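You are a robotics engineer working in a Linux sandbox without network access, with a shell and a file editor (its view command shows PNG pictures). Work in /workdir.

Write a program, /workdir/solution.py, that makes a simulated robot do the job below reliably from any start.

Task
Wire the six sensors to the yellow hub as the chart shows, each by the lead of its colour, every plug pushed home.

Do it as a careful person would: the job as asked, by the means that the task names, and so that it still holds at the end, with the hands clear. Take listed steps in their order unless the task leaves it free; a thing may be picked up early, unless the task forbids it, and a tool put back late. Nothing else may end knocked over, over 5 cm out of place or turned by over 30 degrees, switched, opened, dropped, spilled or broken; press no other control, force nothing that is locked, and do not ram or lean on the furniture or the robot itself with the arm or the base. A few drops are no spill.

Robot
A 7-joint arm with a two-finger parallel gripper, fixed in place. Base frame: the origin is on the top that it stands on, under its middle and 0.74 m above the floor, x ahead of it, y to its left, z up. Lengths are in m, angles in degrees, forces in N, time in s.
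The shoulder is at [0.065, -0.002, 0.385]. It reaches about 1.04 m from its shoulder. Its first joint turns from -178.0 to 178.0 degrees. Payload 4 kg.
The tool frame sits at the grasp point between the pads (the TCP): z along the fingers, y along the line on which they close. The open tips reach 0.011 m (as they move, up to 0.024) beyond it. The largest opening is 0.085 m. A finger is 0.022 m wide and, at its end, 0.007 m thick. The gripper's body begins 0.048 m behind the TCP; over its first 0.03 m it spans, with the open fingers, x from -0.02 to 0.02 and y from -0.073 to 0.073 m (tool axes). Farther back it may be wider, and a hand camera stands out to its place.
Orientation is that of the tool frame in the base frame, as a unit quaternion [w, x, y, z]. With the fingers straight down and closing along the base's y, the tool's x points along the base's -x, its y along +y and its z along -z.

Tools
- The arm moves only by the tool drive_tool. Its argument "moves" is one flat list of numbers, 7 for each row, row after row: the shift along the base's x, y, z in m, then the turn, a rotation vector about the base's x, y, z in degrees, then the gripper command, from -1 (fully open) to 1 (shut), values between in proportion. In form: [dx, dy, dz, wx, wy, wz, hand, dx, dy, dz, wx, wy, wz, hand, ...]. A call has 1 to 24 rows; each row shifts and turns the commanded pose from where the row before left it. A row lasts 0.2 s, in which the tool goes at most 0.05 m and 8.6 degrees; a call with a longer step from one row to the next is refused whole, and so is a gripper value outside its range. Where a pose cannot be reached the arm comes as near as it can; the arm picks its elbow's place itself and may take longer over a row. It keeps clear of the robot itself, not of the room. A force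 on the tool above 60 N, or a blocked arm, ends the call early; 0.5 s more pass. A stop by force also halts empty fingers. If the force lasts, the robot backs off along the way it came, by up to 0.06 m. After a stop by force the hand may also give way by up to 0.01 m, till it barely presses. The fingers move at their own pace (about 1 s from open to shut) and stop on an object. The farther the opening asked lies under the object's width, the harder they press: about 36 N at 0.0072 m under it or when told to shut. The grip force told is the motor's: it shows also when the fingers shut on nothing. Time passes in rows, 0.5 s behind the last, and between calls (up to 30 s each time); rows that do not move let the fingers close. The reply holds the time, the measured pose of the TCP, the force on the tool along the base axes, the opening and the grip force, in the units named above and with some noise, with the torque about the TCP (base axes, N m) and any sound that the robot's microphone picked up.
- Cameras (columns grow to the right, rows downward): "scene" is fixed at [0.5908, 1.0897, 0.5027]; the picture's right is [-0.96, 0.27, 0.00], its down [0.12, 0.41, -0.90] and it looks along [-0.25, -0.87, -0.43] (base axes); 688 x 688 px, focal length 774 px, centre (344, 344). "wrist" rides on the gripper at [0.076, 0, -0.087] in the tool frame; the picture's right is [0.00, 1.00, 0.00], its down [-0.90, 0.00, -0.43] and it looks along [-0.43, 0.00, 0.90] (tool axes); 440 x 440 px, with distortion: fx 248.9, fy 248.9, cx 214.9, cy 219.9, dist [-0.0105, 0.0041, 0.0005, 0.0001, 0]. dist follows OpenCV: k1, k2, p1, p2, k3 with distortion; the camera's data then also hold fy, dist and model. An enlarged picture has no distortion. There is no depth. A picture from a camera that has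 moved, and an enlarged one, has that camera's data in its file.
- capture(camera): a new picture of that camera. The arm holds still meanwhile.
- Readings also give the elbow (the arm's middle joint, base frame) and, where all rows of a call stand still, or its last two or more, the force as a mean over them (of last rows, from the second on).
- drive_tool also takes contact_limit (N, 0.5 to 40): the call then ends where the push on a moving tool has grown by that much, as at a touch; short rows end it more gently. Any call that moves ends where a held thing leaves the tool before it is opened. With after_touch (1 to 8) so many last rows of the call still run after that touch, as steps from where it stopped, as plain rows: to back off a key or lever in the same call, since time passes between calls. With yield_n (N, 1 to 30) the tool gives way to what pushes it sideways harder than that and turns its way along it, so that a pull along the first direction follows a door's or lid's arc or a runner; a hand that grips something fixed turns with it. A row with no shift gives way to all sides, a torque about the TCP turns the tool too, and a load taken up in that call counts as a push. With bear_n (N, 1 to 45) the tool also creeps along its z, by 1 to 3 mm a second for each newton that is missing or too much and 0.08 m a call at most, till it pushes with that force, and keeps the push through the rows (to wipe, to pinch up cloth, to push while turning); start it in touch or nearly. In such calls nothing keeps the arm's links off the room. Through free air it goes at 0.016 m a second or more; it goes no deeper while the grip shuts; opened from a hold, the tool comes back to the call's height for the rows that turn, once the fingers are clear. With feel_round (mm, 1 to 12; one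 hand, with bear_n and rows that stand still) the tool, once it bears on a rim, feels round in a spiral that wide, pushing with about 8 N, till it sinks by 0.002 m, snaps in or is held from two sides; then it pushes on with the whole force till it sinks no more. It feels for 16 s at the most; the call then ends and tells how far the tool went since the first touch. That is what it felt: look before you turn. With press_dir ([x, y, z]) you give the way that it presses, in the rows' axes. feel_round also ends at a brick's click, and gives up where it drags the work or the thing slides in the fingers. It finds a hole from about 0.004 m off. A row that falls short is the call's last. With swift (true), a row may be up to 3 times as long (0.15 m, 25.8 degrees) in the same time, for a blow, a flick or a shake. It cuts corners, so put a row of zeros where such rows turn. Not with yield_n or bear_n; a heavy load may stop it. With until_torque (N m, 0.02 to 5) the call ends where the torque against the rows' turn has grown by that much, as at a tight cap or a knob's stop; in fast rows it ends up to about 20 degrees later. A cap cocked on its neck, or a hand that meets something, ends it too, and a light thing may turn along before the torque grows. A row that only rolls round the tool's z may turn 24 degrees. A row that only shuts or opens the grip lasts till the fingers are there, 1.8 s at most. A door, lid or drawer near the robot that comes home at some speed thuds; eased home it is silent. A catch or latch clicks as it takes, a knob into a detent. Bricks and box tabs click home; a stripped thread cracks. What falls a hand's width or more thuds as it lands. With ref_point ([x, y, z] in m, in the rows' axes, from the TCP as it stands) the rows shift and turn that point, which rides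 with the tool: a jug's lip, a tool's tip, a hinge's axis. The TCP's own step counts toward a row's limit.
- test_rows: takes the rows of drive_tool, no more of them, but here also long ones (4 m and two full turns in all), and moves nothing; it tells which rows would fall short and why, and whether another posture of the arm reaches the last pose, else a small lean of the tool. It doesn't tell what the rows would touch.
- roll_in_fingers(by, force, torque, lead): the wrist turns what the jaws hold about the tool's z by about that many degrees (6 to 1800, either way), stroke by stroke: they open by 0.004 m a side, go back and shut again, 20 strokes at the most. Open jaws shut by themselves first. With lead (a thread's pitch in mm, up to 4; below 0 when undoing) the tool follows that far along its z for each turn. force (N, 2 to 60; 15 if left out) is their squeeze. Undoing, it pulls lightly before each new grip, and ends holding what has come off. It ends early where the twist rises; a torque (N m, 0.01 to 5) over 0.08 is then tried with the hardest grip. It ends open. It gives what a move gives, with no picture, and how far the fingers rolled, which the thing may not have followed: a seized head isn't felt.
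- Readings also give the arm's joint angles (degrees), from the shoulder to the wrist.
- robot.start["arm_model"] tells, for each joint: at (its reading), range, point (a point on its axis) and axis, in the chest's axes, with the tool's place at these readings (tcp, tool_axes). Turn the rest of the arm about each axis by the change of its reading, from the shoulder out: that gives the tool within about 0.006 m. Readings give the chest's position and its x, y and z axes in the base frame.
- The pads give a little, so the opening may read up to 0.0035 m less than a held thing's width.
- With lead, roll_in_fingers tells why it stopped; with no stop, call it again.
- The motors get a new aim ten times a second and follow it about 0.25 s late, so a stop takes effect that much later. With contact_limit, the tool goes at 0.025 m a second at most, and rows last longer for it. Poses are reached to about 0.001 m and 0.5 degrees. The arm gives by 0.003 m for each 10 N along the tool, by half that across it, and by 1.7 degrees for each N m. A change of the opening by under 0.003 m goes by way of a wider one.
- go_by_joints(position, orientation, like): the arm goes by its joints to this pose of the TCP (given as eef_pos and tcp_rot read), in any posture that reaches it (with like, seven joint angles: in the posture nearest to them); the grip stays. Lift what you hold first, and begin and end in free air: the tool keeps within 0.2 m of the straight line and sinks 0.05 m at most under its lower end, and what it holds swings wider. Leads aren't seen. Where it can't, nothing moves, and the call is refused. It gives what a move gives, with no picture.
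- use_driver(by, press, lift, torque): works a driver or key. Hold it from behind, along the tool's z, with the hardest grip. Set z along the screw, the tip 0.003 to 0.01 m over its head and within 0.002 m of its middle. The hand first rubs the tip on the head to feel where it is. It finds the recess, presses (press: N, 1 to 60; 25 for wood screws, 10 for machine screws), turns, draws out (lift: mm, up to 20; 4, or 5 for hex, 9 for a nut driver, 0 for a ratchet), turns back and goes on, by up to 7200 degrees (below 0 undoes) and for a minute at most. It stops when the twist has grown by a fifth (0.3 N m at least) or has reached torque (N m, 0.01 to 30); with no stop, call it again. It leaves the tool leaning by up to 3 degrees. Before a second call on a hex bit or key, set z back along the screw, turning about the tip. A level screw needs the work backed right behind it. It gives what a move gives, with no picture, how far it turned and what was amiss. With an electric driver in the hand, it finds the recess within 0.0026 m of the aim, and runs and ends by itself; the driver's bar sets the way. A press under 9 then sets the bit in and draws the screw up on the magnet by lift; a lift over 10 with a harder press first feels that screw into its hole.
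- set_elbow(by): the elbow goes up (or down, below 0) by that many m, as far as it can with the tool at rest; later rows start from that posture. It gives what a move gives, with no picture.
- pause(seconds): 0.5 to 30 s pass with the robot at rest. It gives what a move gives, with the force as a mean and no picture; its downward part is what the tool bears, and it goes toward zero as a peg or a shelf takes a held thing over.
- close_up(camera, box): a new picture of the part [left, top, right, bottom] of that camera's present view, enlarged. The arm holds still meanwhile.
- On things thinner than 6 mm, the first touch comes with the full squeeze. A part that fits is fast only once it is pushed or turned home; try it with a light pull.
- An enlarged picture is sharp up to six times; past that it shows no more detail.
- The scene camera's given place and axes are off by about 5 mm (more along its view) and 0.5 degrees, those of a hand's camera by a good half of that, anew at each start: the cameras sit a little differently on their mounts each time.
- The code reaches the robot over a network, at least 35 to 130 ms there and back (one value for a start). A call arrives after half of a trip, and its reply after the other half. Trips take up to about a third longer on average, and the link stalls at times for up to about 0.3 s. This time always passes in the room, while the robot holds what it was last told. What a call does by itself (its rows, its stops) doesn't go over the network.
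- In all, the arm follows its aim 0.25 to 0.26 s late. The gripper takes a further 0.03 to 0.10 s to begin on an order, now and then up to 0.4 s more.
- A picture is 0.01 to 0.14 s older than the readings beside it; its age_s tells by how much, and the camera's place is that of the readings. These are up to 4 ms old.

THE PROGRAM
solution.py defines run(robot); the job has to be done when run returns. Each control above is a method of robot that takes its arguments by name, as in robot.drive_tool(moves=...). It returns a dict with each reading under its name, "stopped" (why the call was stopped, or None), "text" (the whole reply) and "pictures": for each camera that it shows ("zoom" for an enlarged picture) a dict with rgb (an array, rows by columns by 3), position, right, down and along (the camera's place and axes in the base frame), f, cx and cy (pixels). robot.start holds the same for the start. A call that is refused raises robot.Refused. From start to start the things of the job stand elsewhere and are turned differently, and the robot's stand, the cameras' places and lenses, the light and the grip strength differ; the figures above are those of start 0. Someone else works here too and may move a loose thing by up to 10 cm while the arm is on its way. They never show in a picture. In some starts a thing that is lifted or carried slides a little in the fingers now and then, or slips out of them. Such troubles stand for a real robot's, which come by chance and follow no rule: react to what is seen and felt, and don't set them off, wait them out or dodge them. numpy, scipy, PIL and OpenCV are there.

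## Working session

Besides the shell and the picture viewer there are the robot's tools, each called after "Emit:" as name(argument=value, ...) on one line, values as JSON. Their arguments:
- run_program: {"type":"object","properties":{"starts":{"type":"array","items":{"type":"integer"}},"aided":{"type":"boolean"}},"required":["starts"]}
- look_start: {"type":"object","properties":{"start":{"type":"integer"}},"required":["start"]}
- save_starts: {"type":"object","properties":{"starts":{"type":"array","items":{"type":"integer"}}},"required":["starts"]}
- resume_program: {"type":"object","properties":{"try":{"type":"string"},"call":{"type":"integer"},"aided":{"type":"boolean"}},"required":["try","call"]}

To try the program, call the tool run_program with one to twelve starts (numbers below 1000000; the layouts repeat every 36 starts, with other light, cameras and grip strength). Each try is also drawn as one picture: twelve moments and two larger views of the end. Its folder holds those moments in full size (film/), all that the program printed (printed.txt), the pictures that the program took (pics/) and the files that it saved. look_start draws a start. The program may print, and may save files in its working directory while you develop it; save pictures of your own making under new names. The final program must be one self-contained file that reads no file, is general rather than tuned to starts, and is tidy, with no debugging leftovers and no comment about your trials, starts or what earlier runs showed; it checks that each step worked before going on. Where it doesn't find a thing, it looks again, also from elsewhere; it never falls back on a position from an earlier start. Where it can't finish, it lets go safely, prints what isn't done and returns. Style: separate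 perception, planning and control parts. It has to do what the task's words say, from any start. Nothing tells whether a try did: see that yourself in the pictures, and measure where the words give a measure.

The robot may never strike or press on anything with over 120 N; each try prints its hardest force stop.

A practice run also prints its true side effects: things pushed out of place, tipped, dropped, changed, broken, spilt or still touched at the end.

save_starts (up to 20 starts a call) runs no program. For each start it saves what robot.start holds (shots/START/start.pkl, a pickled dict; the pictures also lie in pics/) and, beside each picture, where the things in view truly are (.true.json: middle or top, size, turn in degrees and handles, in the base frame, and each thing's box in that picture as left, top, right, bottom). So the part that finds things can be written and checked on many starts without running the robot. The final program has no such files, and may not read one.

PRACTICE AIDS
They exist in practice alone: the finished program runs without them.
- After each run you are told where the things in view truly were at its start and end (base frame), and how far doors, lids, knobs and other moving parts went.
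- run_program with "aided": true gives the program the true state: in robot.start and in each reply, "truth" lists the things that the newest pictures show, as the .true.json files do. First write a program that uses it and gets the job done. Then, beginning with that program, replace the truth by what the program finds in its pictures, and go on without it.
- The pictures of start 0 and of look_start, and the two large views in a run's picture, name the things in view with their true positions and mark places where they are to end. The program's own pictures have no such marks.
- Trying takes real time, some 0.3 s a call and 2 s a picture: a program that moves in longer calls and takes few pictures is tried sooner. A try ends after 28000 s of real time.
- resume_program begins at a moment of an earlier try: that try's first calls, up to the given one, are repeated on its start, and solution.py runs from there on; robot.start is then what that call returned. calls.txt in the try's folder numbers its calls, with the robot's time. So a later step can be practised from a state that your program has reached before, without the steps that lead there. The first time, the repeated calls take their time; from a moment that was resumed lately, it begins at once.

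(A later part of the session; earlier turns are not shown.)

```bash
cd /workdir && ls && wc -l src/*.py && cat src/a_head.py src/b_view.py
```

```text
build.sh
dev
pics
runs
shots
solution.py
src
start0
v
  145 src/a_head.py
  186 src/b_view.py
   71 src/c_chart.py
  314 src/d_leads.py
   93 src/e_plan.py
  347 src/f_moves.py
   75 src/g_arm.py
 1231 total
"""Wires six sensors to the yellow hub as the chart behind it shows.

Perception finds the rail that carries hub and sensors, reads the chart and
locates the plugs.  Planning picks the next plug that can be gripped, or a lead
to pull clear first.  Control grips, carries and pushes each plug home.
"""
from dataclasses import dataclass, replace
from functools import lru_cache
from itertools import islice, product

import cv2
import numpy as np
from scipy import ndimage, optimize, sparse
from scipy.spatial import cKDTree
from scipy.spatial.transform import Rotation

# ---------------------------------------------------------------------------
# The things and the robot (lengths in m)
# ---------------------------------------------------------------------------
# Rail frame: u runs along the rail from sensor F to sensor A, v out of the
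# socket faces, z up from the bench; the origin lies under the hub face's middle.
SOCKET_U = {"A": 0.275, "B": 0.220, "C": 0.165, "D": -0.165, "E": -0.220, "F": -0.275,
            "1": 0.095, "2": 0.057, "3": 0.019, "4": -0.019, "5": -0.057, "6": -0.095}
SENSORS, PORTS = "ABCDEF", "123456"
SOCKET_Z = 0.045
HOLE_RADIUS, RING_RADIUS = 0.0050, 0.0089
HUB_BOX = ((-0.116, 0.116), (-0.048, 0.0), (0.014, 0.082))
RAIL_BOX = ((-0.305, 0.305), (-0.060, 0.001), (0.0, 0.082))
BEYOND_BOXES = (((-0.6, 0.6), (-0.4, -0.095), (0.0, 0.35)), ((0.425, 0.7), (0.06, 0.3), (0.0, 0.15)))
SENSOR_BACK_V, SENSOR_TOP = -0.048, 0.080
# The part of the bench where the leads may lie, and the step in which cables are traced.
SURVEY_U, SURVEY_V, PATH_STEP = (-0.50, 0.48), (-0.05, 0.37), 0.005

# A plug's parts, as distances back from its tip; pushed home, it is in by HOME_DEPTH.
HOME_DEPTH, NUT_END, GRIP_BACK, BOOT_END, PLUG_LENGTH = 0.0106, 0.023, 0.035, 0.041, 0.053
PLUG_RADIUS, CABLE_RADIUS, CABLE_LENGTH = 0.0075, 0.0025, 0.36
# The coloured boot: distance from the tip, radius, and the radius's change with that distance.
BOOT_PROFILE = np.array([(s, 0.0073, 0.0) for s in (0.025, 0.029, 0.033, 0.037, 0.040)]
                        + [(s, 0.0032 + 0.2 * (PLUG_LENGTH - s), -0.2) for s in (0.046, 0.048, 0.050, 0.052)]
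                        + [(0.056, 0.0024, 0.0)])

# Shares of red, green and blue in each lead's colour and in the bench's wood.
LEAD_CHROMA = {"yellow": (0.498, 0.402, 0.100), "green": (0.230, 0.515, 0.255),
               "purple": (0.346, 0.217, 0.437), "orange": (0.585, 0.282, 0.133),
               "blue": (0.215, 0.293, 0.492), "red": (0.646, 0.198, 0.156)}
COLOURS = tuple(LEAD_CHROMA)
LEAST_SHARE = np.array([0.44, 0.28, 0.27, 0.42, 0.14, 0.28])
WOOD_CHROMA = np.array([0.422, 0.339, 0.239])

CAMERA_AT = np.array([0.0763, 0.0, -0.0871])
CAMERA_AXES = np.array([[0.0, -0.90259, -0.43051], [1.0, 0.0, 0.0], [0.0, -0.43051, 0.90259]])
CAMERA_TILT = 25.5
FULL_OPENING, FINGER_REACH, FINGER_HALF_WIDTH, FINGER_THICKNESS = 0.085, 0.024, 0.011, 0.007
SHOULDER = np.array([0.06, 0.0, 0.385])
STAND_BOX = ((-0.25, 0.125), (-0.11, 0.225), (0.0, 0.104))
WRIST_TO_TCP = 0.310
WRIST_RANGE, WRIST_TURN = (0.275, 0.720), 165
UP = np.array([0.0, 0.0, 1.0])


class Trouble(Exception):
    """A step has failed in a way that the job cannot recover from."""


class Mishap(Exception):
    """A step has failed, and the bench needs a new look."""


def unit(vector):
    return np.asarray(vector, float) / np.linalg.norm(vector)


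def heading(degrees):
    return np.array([np.cos(np.radians(degrees)), np.sin(np.radians(degrees)), 0.0])


def bearing(vector):
    return float(np.degrees(np.arctan2(vector[1], vector[0])))


def wrapped(degrees):
    return (degrees + 180.0) % 360.0 - 180.0


def turn(rotation_vector):
    """The rotation matrix of a rotation vector in degrees."""
    return Rotation.from_rotvec(rotation_vector, degrees=True).as_matrix()


@dataclass
class Pose:
    """A pose of the tool.  With all angles at 0 the fingers point down and the camera is on the +x side.

    yaw turns the camera's side, roll leans the tool about the level line towards
    that side, and pitch then leans its top towards the camera's side.
    """
    position: np.ndarray
    yaw: float
    pitch: float = 0.0
    roll: float = 0.0

    @classmethod
    def of(cls, position, axes):
        yaw, roll, pitch = Rotation.from_matrix(axes * [1, -1, -1]).as_euler("ZXY", degrees=True)
        return cls(np.array(position, float), yaw, pitch, roll)

    @property
    def axes(self):
        return Rotation.from_euler("ZXY", [self.yaw, self.roll, self.pitch], degrees=True).as_matrix() * [1, -1, -1]

    def moved(self, shift):
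        return replace(self, position=self.position + shift)

    def at_height(self, z):
        return self.moved(UP * (z - self.position[2]))

    def drawn_back(self, distance):
        return self.moved(-distance * self.axes[:, 2])


@dataclass
class Rail:
    """The pose of the rail on the bench."""
    x: float
    y: float
    yaw: float

    @property
    def axes(self):
        return turn([0, 0, self.yaw])

    @property
    def outward(self):
        return heading(self.yaw + 90)

    def to_base(self, points):
        return np.asarray(points, float) @ self.axes.T + [self.x, self.y, 0.0]

    def to_rail(self, points):
        return (np.asarray(points, float) - [self.x, self.y, 0.0]) @ self.axes

    def socket(self, name):
        return self.to_base([SOCKET_U[name], 0.0, SOCKET_Z])


# ---------------------------------------------------------------------------
# Perception: pictures and colours
# ---------------------------------------------------------------------------
class View:
    """A picture with its camera.  `error` corrects the mount: a shift and a turn in camera axes."""

    def __init__(self, picture, error=np.zeros(6)):
        self.picture = picture
        self.rgb = np.asarray(picture["rgb"])
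        self.f, self.cx, self.cy = picture["f"], picture["cx"], picture["cy"]
        self.dist = np.asarray(picture.get("dist", np.zeros(5)), float)
        told = np.column_stack([picture["right"], picture["down"], picture["along"]])
        told = Rotation.from_matrix(told).as_matrix()
        self.position = np.asarray(picture["position"], float) + told @ error[:3]
        self.axes = told @ turn(error[3:])
        self.tool_axes = told @ CAMERA_AXES.T
        self.tool_position = picture["position"] - self.tool_axes @ CAMERA_AT

    def project(self, points):
        local = (np.asarray(points, float) - self.position) @ self.axes
        depth = np.maximum(local[..., 2], 1e-3)
        x, y = np.clip(local[..., 0] / depth, -3, 3), np.clip(local[..., 1] / depth, -3, 3)
        k1, k2, p1, p2, k3 = self.dist
        r2 = x * x + y * y
        gain = 1 + r2 * (k1 + r2 * (k2 + r2 * k3))
        x, y = (x * gain + 2 * p1 * x * y + p2 * (r2 + 2 * x * x),
                y * gain + p1 * (r2 + 2 * y * y) + 2 * p2 * x * y)
        return np.stack([self.cx + self.f * x, self.cy + self.f * y], -1)

    def on_level(self, pixel, z):
        """Where the pixel's ray meets the level z, or None."""
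        ray = self.axes @ [(pixel[0] - self.cx) / self.f, (pixel[1] - self.cy) / self.f, 1.0]
        if ray[2] > -0.02:
            return None
        return self.position + ray * (z - self.position[2]) / ray[2]

    def shows(self, points, margin=2):
        pixels = self.project(points)
        return np.all((pixels >= margin) & (pixels <= len(self.rgb) - 1 - margin), axis=-1)

    def sample(self, image, points):
        """The image's values at these points of the room (0 outside the picture)."""
        pixels = self.project(points).astype(np.float32)
        grid = pixels if pixels.ndim == 3 else pixels.reshape(-1, 1, 2)
        values = cv2.remap(image, grid, None, cv2.INTER_LINEAR, borderValue=0)
        return values.reshape(pixels.shape[:-1] + image.shape[2:])

    def box_round(self, points, least=74):
        """A square part of the picture that holds the points, for an enlarged picture."""
        pixels, size = self.project(points).reshape(-1, 2), len(self.rgb)
        low, high = pixels.min(0), pixels.max(0)
        side = int(np.clip(np.max(high - low), least, size))
        left, top = np.clip(np.round((low + high - side) / 2), 0, size - side).astype(int)
        return [int(left), int(top), int(left + side), int(top + side)]


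def hue_mask(rgb, hues, saturation, value=0.2):
    hsv = cv2.cvtColor(rgb.astype(np.float32) / 255, cv2.COLOR_RGB2HSV)
    return ((hsv[..., 0] >= hues[0]) & (hsv[..., 0] <= hues[1])
            & (hsv[..., 1] >= saturation) & (hsv[..., 2] >= value))


def box_corners(box):
    return np.array([[u, v, z] for u in box[0] for v in box[1] for z in box[2]])


def fill_outline(mask, pixels):
    """Fills the convex outline of the pixels in the mask."""
    outline = cv2.convexHull(np.clip(np.round(pixels * 8), -1e5, 1e5).astype(np.int32))
    return cv2.fillConvexPoly(mask, outline, 1, shift=3)


# ---------------------------------------------------------------------------
# Perception: the rail and its sockets
# ---------------------------------------------------------------------------
def hub_overlap(view, rail, blob):
    """How well the hub's outline at this rail pose covers the blob (1 at best)."""
    drawn = fill_outline(np.zeros(blob.shape, np.uint8), view.project(rail.to_base(box_corners(HUB_BOX))))
    return cv2.countNonZero(drawn & blob) / max(cv2.countNonZero(drawn | blob), 1)


def rail_from_blob(view, blob, middle, orange):
    """Fits the hub to a yellow blob; the sensors' orange backs tell front from rear."""
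    def rail_at(pose):
        front = heading(pose[2] * 300 + 90) * -np.mean(HUB_BOX[1])
        return Rail(pose[0] + front[0], pose[1] + front[1], pose[2] * 300)

    def misfit(pose):
        return -hub_overlap(view, rail_at(pose), blob)

    pose = min(([middle[0], middle[1], yaw / 300] for yaw in range(0, 180, 6)), key=misfit)
    for size in (0.02, 0.006):
        simplex = np.vstack([pose, pose + size * np.eye(3)])
        pose = optimize.minimize(misfit, pose, method="Nelder-Mead",
                                 options=dict(initial_simplex=simplex, xatol=5e-4, fatol=1e-3)).x
    backs = [[SOCKET_U[name] + du, SENSOR_BACK_V + dv, SENSOR_TOP] for name in SENSORS
             for du in (-0.01, 0, 0.01) for dv in (-0.012, -0.006, 0, 0.006)]
    rails = [rail_at(pose), rail_at(pose + [0, 0, 180 / 300])]
    votes = [view.sample(orange, rail.to_base(backs)).mean() for rail in rails]
    return rails[int(np.argmax(votes))], -misfit(pose), abs(votes[0] - votes[1])


def find_rail(view):
    """The rail's rough pose from the yellow hub in any picture, or None."""
    yellow = hue_mask(view.rgb, (39, 62), 0.60).astype(np.uint8)
    yellow = cv2.morphologyEx(yellow, cv2.MORPH_CLOSE, np.ones((3, 3)))
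    yellow = cv2.morphologyEx(ndimage.binary_fill_holes(yellow).astype(np.uint8), cv2.MORPH_OPEN, np.ones((7, 7)))
    orange = hue_mask(view.rgb, (8, 27), 0.62, 0.3).astype(np.float32)
    count, labels, stats, centres = cv2.connectedComponentsWithStats(yellow)
    best, best_overlap = None, 0.7
    for index in range(1, count):
        middle = view.on_level(centres[index], np.mean(HUB_BOX[2]))
        if middle is None or not 0.2 < np.hypot(*middle[:2]) < 0.85:
            continue
        depth = (middle - view.position) @ view.axes[:, 2]
        if not 0.005 < stats[index, cv2.CC_STAT_AREA] * (depth / view.f) ** 2 < 0.04:
            continue
        rail, overlap, certainty = rail_from_blob(view, (labels == index).astype(np.uint8), middle, orange)
        if overlap > best_overlap and certainty > 0.08:
            best, best_overlap = rail, overlap
    return best


def behind_open_fingers(view, points):
    """Which points the open gripper hides, or nearly hides, from the hand camera."""
    local = (np.asarray(points) - view.position) @ view.axes
    across, down = np.abs(local[..., 0] / local[..., 2]), local[..., 1] / local[..., 2]
    return (down > 0.55) | ((down > 0.08) & (across > 0.24))


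def find_ring(view, rail, name, reach):
    """The pixel of the socket's dark hole within `reach` of its expected place, or None."""
    step = 0.00025
    half, rim = int((reach + RING_RADIUS) / step), int(0.0082 / step)
    du, dz = np.meshgrid(*[np.arange(-half, half + 1) * step] * 2)
    face = rail.to_base(np.stack([SOCKET_U[name] + du, 0 * du, SOCKET_Z + dz], -1))
    if not view.shows(face[half, half], margin=15) or behind_open_fingers(view, face[half, half]):
        return None
    patch = view.sample(view.rgb.astype(np.float32), face).mean(-1)
    radius = np.hypot(*np.meshgrid(*[np.arange(-rim, rim + 1) * step] * 2))
    template = np.clip((radius - HOLE_RADIUS) / 0.001, -1, 1).astype(np.float32)
    inside = (radius <= rim * step).astype(np.float32)
    match = np.nan_to_num(cv2.matchTemplate(patch, template, cv2.TM_CCOEFF_NORMED, mask=inside), posinf=0, neginf=0)
    row, column = np.unravel_index(np.argmax(match), match.shape)
    if match[row, column] < 0.7 or not (0 < row < len(match) - 1 and 0 < column < len(match) - 1):
        return None
    offset = [index + peak_offset(line) + rim - half for index, line in
              ((column, match[row, column - 1:column + 2]), (row, match[row - 1:row + 2, column]))]
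    return view.project(rail.to_base([SOCKET_U[name] + offset[0] * step, 0, SOCKET_Z + offset[1] * step]))


def peak_offset(three):
    """Where the parabola through three neighbouring values peaks, from the middle one."""
    bend = three[0] - 2 * three[1] + three[2]
    return 0.5 * (three[0] - three[2]) / bend if bend < 0 else 0.0


def calibrate(pictures, rail):
    """Fits the rail's pose and the hand camera's mount to the sockets seen from several poses.

    Returns the rail, the mount's error and whether the fit is sound.
    """
    error, spread = np.zeros(6), np.array([0.003] * 3 + [0.4] * 3)
    for reach in (0.014, 0.007, 0.003):
        sightings = []
        for picture in pictures:
            view = View(picture, error)
            rings = {name: find_ring(view, rail, name, reach) for name in SOCKET_U}
            sightings.append({name: pixel for name, pixel in rings.items() if pixel is not None})
        if sum(len(rings) >= 3 for rings in sightings) < 3:
            return rail, error, False

        def misfit(guess):
            trial, parts = Rail(*guess[:3]), [guess[3:] / spread]
            for picture, rings in zip(pictures, sightings):
                if rings:
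                    expected = View(picture, guess[3:]).project([trial.socket(name) for name in rings])
                    parts.append((expected - list(rings.values())).ravel() / 0.3)
            return np.concatenate(parts)

        fit = optimize.least_squares(misfit, [rail.x, rail.y, rail.yaw, *error], loss="soft_l1",
                                     x_scale=[0.003, 0.003, 0.4, *spread])
        rail, error = Rail(*fit.x[:3]), fit.x[3:]
    return rail, error, len(fit.fun) >= 40 and np.percentile(np.abs(fit.fun[6:]), 80) < 2.5
```

```bash
cd /workdir && cat src/d_leads.py
```

```text
# ---------------------------------------------------------------------------
# Perception: colours of the leads
# ---------------------------------------------------------------------------
def white_balance(view, rail):
    """Gains for red, green and blue that give the bench's wood its standard colour and a brightness of 1."""
    spots = np.stack(np.meshgrid(np.linspace(-0.25, 0.3, 40), np.linspace(0.03, 0.25, 20), [0.0]), -1)
    spots = rail.to_base(spots.reshape(-1, 3))
    return WOOD_CHROMA / np.median(view.sample(view.rgb.astype(np.float32), spots[view.shows(spots)]), axis=0)


def beyond_plain(chroma):
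    """How far a chroma lies from all blends of wood and grey."""
    to_grey = 1 / 3 - WOOD_CHROMA
    offset = np.asarray(chroma) - WOOD_CHROMA
    return offset - np.clip(offset @ to_grey / (to_grey @ to_grey), 0, 1)[..., None] * to_grey


def colour_labels(lit):
    """For each pixel of a white-balanced image the index of its lead colour, or -1."""
    brightness = lit.sum(-1, keepdims=True)
    offset = beyond_plain(lit / np.maximum(brightness, 1e-3)) * np.minimum(brightness / 0.3, 1)
    colours = beyond_plain(list(LEAD_CHROMA.values()))
    sizes = np.linalg.norm(colours, axis=1)
    along = offset @ colours.T / sizes
    nearest = along.argmax(-1)
    return np.where(along.max(-1) > (LEAST_SHARE * sizes)[nearest], nearest, -1)


def square(size):
    return np.ones((int(size) | 1,) * 2, np.uint8)


class Sight:
    """An enlarged view, split into the leads' colours."""

    def __init__(self, view, gains):
        self.view = view
        lit = cv2.GaussianBlur(view.rgb.astype(np.float32), (0, 0), 0.7) * np.float32(gains)
        self.labels = colour_labels(cv2.resize(lit, None, fx=2, fy=2))
        self.blue_share = lit[..., 2] / np.maximum(lit.sum(-1), 1e-3)
        dark = (lit.sum(-1) < 0.6) & (self.blue_share > 0.29) & (self.labels[::2, ::2] < 0)
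        self.hidden = cv2.dilate(cv2.morphologyEx(dark.astype(np.uint8), cv2.MORPH_OPEN, square(19)), square(7)) > 0
        self.depths = {}

    def depth_map(self, colour):
        """How many pixels inside the colour's outline each pixel lies; the outline runs on under other leads."""
        if colour not in self.depths:
            mask = cv2.morphologyEx(np.uint8(self.labels == COLOURS.index(colour)), cv2.MORPH_OPEN, square(3))
            closed = cv2.morphologyEx(mask, cv2.MORPH_CLOSE, square(0.018 * self.view.f / self.view.position[2]))
            mask |= closed & cv2.dilate(np.uint8(self.labels >= 0), square(3))
            mask = cv2.morphologyEx(mask, cv2.MORPH_CLOSE, square(5))
            holes, count = ndimage.label(1 - mask)
            mask[np.bincount(holes.ravel())[holes] < (0.02 * self.view.f / self.view.position[2]) ** 2] = 1
            inside, outside = (cv2.distanceTransform(part, cv2.DIST_L2, 5) for part in (mask, 1 - mask))
            signed = np.where(mask, inside - 0.5, 0.5 - np.minimum(outside, 200))
            self.depths[colour] = cv2.resize(signed, None, fx=0.5, fy=0.5, interpolation=cv2.INTER_AREA) / 2
        return self.depths[colour]

    def inside(self, colour, points):
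        """How far inside the colour's outline the points appear (below 0 outside, NaN if not shown)."""
        pixels = self.view.project(points)
        values = ndimage.map_coordinates(self.depth_map(colour), pixels.T[::-1], order=1, cval=np.nan)
        return values * ((points - self.view.position) @ self.view.axes[:, 2]) / self.view.f


# ---------------------------------------------------------------------------
# Perception: plugs
# ---------------------------------------------------------------------------
@dataclass
class Plug:
    """A plug: its tip, the direction in which the tip points, and how ill it matches the pictures."""
    colour: str
    tip: np.ndarray
    way: np.ndarray
    misfit: float = 0.0

    def back(self, distance):
        return self.tip - np.multiply.outer(distance, self.way)

    @property
    def middle(self):
        return self.back(GRIP_BACK)

    @property
    def seen(self):
        return self.misfit < 0.0011

    def in_tool(self, pose):
        axes = pose.axes
        return replace(self, tip=(self.tip - pose.position) @ axes, way=self.way @ axes)

    def in_base(self, pose):
        axes = pose.axes
        return replace(self, tip=pose.position + axes @ self.tip, way=axes @ self.way)


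def plug_outline(plug, eye):
    """Points on the outline of the plug's coloured part, as seen from the eye."""
    distance, radius, slope = BOOT_PROFILE.T
    ray = unit(plug.back(BOOT_END) - eye)
    facing = unit((ray @ plug.way) * plug.way - ray)
    side = np.cross(facing, plug.way)
    lean = np.clip(slope * (ray @ plug.way) / abs(ray @ facing), -0.95, 0.95)
    centres = plug.back(distance) + np.outer(radius * lean, facing)
    across = np.outer(radius * np.sqrt(1 - lean ** 2), side)
    angles = np.radians(np.linspace(-55, 55, 7))
    rim = plug.back(NUT_END) + radius[0] * (np.outer(np.cos(angles), facing) + np.outer(np.sin(angles), side))
    return np.vstack([centres + across, centres - across, rim])


def outline_misses(plug, sights):
    return np.concatenate([sight.inside(plug.colour, plug_outline(plug, sight.view.position)) for sight in sights])


def fit_plug(guess, sights, spread, up=UP):
    """Moves the plug until its outline matches the sights.

    `spread` tells how far it may be from the guess: along, sideways and up in m, then turned and tilted in radians.
    """
    side = unit(np.cross(up, guess.way))
    top = np.cross(guess.way, side)

    def plug_at(change):
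        along, sideways, lift, swing, tilt = change[:5] * spread
        way = unit(guess.way + swing * side + tilt * top)
        return Plug(guess.colour, guess.middle + along * guess.way + sideways * side + lift * top + GRIP_BACK * way, way)

    def misses(change):
        """The last of the changes is how much wider than true the colour's outline appears."""
        return outline_misses(plug_at(change), sights) - 0.0005 * change[5]

    def residuals(change):
        scaled = np.nan_to_num(misses(change)) / 0.0005
        return np.concatenate([np.sign(scaled) * np.sqrt(2 * np.sqrt(1 + scaled ** 2) - 2), change])

    def slopes(change):
        here = residuals(change)
        return np.column_stack([(residuals(change + step) - here) / 0.01 for step in 0.01 * np.eye(6)])

    change = optimize.least_squares(residuals, np.zeros(6), slopes, max_nfev=30, xtol=1e-3, ftol=1e-4).x
    change[5] = np.clip(change[5], -1, 2)
    left = np.abs(misses(change))
    left = left[np.isfinite(left)]
    return replace(plug_at(change), misfit=np.minimum(left, 0.003).mean() if len(left) >= 20 else np.inf)


def metal_share(plug, sights):
    """How much of the nut and the tip looks like bare metal."""
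    points = plug.back(np.linspace(0.003, NUT_END - 0.003, 9))
    shares = np.concatenate([sight.view.sample(sight.blue_share, points) for sight in sights])
    return np.sum(np.abs(shares - 1 / 3) < 0.055) / max(np.sum(shares > 0), 1)


def sights_of(point, stations):
    """Of each station the sight that shows the point best, if any does."""
    def shows(sight):
        return sight.view.shows(point, margin=20) and not sight.view.sample(np.uint8(sight.hidden), point)

    def off_centre(sight):
        return np.linalg.norm(sight.view.project(point) - len(sight.view.rgb) / 2)

    return [min(filter(shows, sights), key=off_centre) for sights in stations if any(map(shows, sights))]


def plug_at_boot(colour, boot, sights):
    """The plug that best fits a thick spot of a lead."""
    def misfit(plug):
        return np.fmin(np.abs(outline_misses(plug, sights)), 0.004).mean()

    guesses = [Plug(colour, boot + 0.033 * heading(angle), heading(angle)) for angle in range(0, 360, 15)]
    plug = fit_plug(min(guesses, key=misfit), sights, [0.01, 0.01, 0.01, 0.5, 0.3])
    return replace(plug, misfit=plug.misfit + 0.002 * max(0.0, 0.5 - metal_share(plug, sights)))


def home_plug(colour, rail, socket):
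    return Plug(colour, rail.socket(socket) - HOME_DEPTH * rail.outward, -rail.outward)


def plug_in_socket(colour, rail, socket, stations):
    """The plug of this colour that sticks in the socket, home or not, or None."""
    home = home_plug(colour, rail, socket)
    sights = sights_of(home.middle, stations)
    if len(sights) < 2:
        return None
    plug = fit_plug(home, sights, [0.006, 0.0015, 0.0015, 0.05, 0.05])
    u, v, z = rail.to_rail(plug.middle) - rail.to_rail(home.middle)
    return plug if plug.misfit < 0.0016 and np.hypot(u, z) < 0.006 and v < HOME_DEPTH + 0.002 else None


# ---------------------------------------------------------------------------
# Perception: whole leads
# ---------------------------------------------------------------------------
@dataclass
class Lead:
    """What a survey shows of one lead."""
    colour: str
    cable: np.ndarray   # all points found along the cable's middle
    path: np.ndarray    # the cable's course in even steps, from the first end to the second
    ends: list          # its two plugs, or none if it is not in view
    sockets: list       # for each end the socket that it sticks in, or None

    def path_from(self, end):
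        return self.path[::-1] if end else self.path


def lead_volume(stations, colour, rail, grid, levels):
    """How deep inside the colour's outline each cell lies in the least favourable of the stations' views."""
    rows, columns = grid.shape[:2]
    cells = np.float32([[0, 0], [columns - 1, 0], [0, rows - 1], [columns - 1, rows - 1]])
    corners = grid[[0, 0, -1, -1], [0, -1, 0, -1]]
    lowest = np.full((len(levels), rows, columns), np.nan, np.float32)
    votes = np.zeros(lowest.shape, np.uint8)
    for sights in stations:
        seen = np.full(lowest.shape, np.nan, np.float32)
        for sight in sights:
            view, along = sight.view, sight.view.axes[:, 2]
            hidden = np.uint8(sight.hidden)
            if colour == "yellow":
                hub = fill_outline(0 * hidden, view.project(rail.to_base(box_corners(HUB_BOX))))
                hidden |= cv2.dilate(hub, square(9))
            depths = np.where(hidden, np.nan, sight.depth_map(colour)).astype(np.float32)
            scale = np.float32((grid - view.position) @ along / view.f)
            for layer, level in zip(seen, levels):
                to_pixels = cv2.getPerspectiveTransform(cells, np.float32(view.project(corners + UP * level)))
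                values = cv2.warpPerspective(depths, to_pixels, (columns, rows), borderValue=np.nan,
                                             flags=cv2.INTER_LINEAR | cv2.WARP_INVERSE_MAP)
                np.fmax(layer, values * (scale + np.float32(level * along[2] / view.f)), out=layer)
        lowest, votes = np.fmin(lowest, seen), votes + np.isfinite(seen)
    return np.where(votes >= 2, np.maximum(lowest, -0.003), -0.003)


def lead_points(stations, colour, rail):
    """Points along the middle of a lead, with its radius at each, carved from several views."""
    u, v = np.meshgrid(np.arange(*SURVEY_U, 0.0015), np.arange(*SURVEY_V, 0.0015))
    grid = rail.to_base(np.stack([u, v, 0 * u], -1))
    levels = np.arange(0.0, 0.1, 0.0025)
    volume = lead_volume(stations, colour, rail, grid, levels)
    volume[:, (np.abs(u) < RAIL_BOX[0][1]) & (v < 0.003)] = -0.003
    radius = volume.max(0)
    weights = np.maximum(volume - (radius - 0.001), 0) * (radius > 0)
    moment, mass = (cv2.GaussianBlur(np.float32(layer), (0, 0), 1.5)
                    for layer in (np.tensordot(levels, weights, 1), weights.sum(0)))
    ridge = (radius > 0.0005) & (radius > cv2.dilate(radius, square(3)) - 0.0008)
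    pieces, count = ndimage.label(cv2.dilate(np.uint8(ridge), square(3)))
    ridge &= np.bincount(pieces[ridge], minlength=count + 1)[pieces] >= 8
    return grid[ridge] + np.outer(np.maximum(moment[ridge] / mass[ridge], CABLE_RADIUS), UP), radius[ridge]


def off_axis(points, plug, length=PLUG_LENGTH):
    """How far the points lie from the plug's axis, seen from above."""
    axis = plug.back(np.linspace(0, length, 20))
    return np.linalg.norm(points[:, None, :2] - axis[:, :2], axis=-1).min(1)


def find_plugs(stations, colour, points, radii, known):
    """The known plugs, made up to two from the lead's thick spots."""
    found, untried = [], radii > 0.004
    for plug in known:
        untried &= off_axis(points, plug) > 0.012
    while untried.any() and len(found) < 8:
        boot = points[np.argmax(radii * untried)]
        untried &= np.linalg.norm(points - boot, axis=1) > 0.02
        sights = sights_of(boot, stations)
        if len(sights) >= 2:
            found.append(plug_at_boot(colour, boot, sights))
    plugs = list(known)
    for plug in sorted(found, key=lambda plug: plug.misfit):
        if plug.seen and len(plugs) < 2 and all(np.linalg.norm(plug.middle - other.middle) > 0.012 for other in plugs):
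            plugs.append(plug)
    return plugs


def trace_cable(points, plugs):
    """The cable's course from the first plug to the second, or as far as it can be followed."""
    nodes = np.vstack([plug.back(PLUG_LENGTH) for plug in plugs] + [points])
    gaps = np.linalg.norm(nodes[:, None] - nodes, axis=-1)
    graph = sparse.csr_matrix(np.where(gaps < (0.5 if len(plugs) == 2 else 0.04), gaps + gaps ** 2 / 0.01, 0))

    def farthest(start):
        costs, before = sparse.csgraph.dijkstra(graph, indices=start, return_predecessors=True)
        return int(np.argmax(np.where(np.isfinite(costs), costs, -1))), before

    labels = sparse.csgraph.connected_components(graph)[1]
    start = 0 if plugs else farthest(int(np.argmax(labels == np.bincount(labels).argmax())))[0]
    last, before = farthest(start)
    order = [1 if len(plugs) == 2 else last]
    while order[-1] != start:
        order.append(before[order[-1]])
    course = nodes[order[::-1]]
    run = np.concatenate([[0], np.cumsum(np.linalg.norm(np.diff(course[:, :2], axis=0), axis=1))])
    even = np.column_stack([np.interp(np.arange(0, run[-1] + 1e-6, PATH_STEP), run, part) for part in course.T])
    return ndimage.gaussian_filter1d(even, 1.0, axis=0, mode="nearest")


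def find_lead(stations, colour, rail, sockets):
    """The lead of this colour; an end whose plug is not made out gets a guessed one that is not `seen`."""
    points, radii = lead_points(stations, colour, rail)
    plugged = {socket: plug_in_socket(colour, rail, socket, stations) for socket in sockets}
    plugged = {socket: plug for socket, plug in plugged.items() if plug}
    ends = find_plugs(stations, colour, points, radii, list(plugged.values()))
    for plug in ends:
        points = points[off_axis(points, plug, PLUG_LENGTH - 0.01) > 0.012]
    points[points[:, 2] < 0.0055, 2] = CABLE_RADIUS
    if len(points) < 20:
        return Lead(colour, points, points, [], [])
    path = trace_cable(points, ends)
    points = points[cKDTree(path).query(points)[0] < 0.03]
    if len(ends) < 2 and len(path) > 8:
        for course in [path, path[::-1]][len(ends):]:
            way = heading(bearing(course[0] - course[6]))
            ends.append(Plug(colour, course[0] + NUT_END * way, way, np.inf))
    return Lead(colour, points, path, ends, (list(plugged) + [None, None])[:len(ends)])
```

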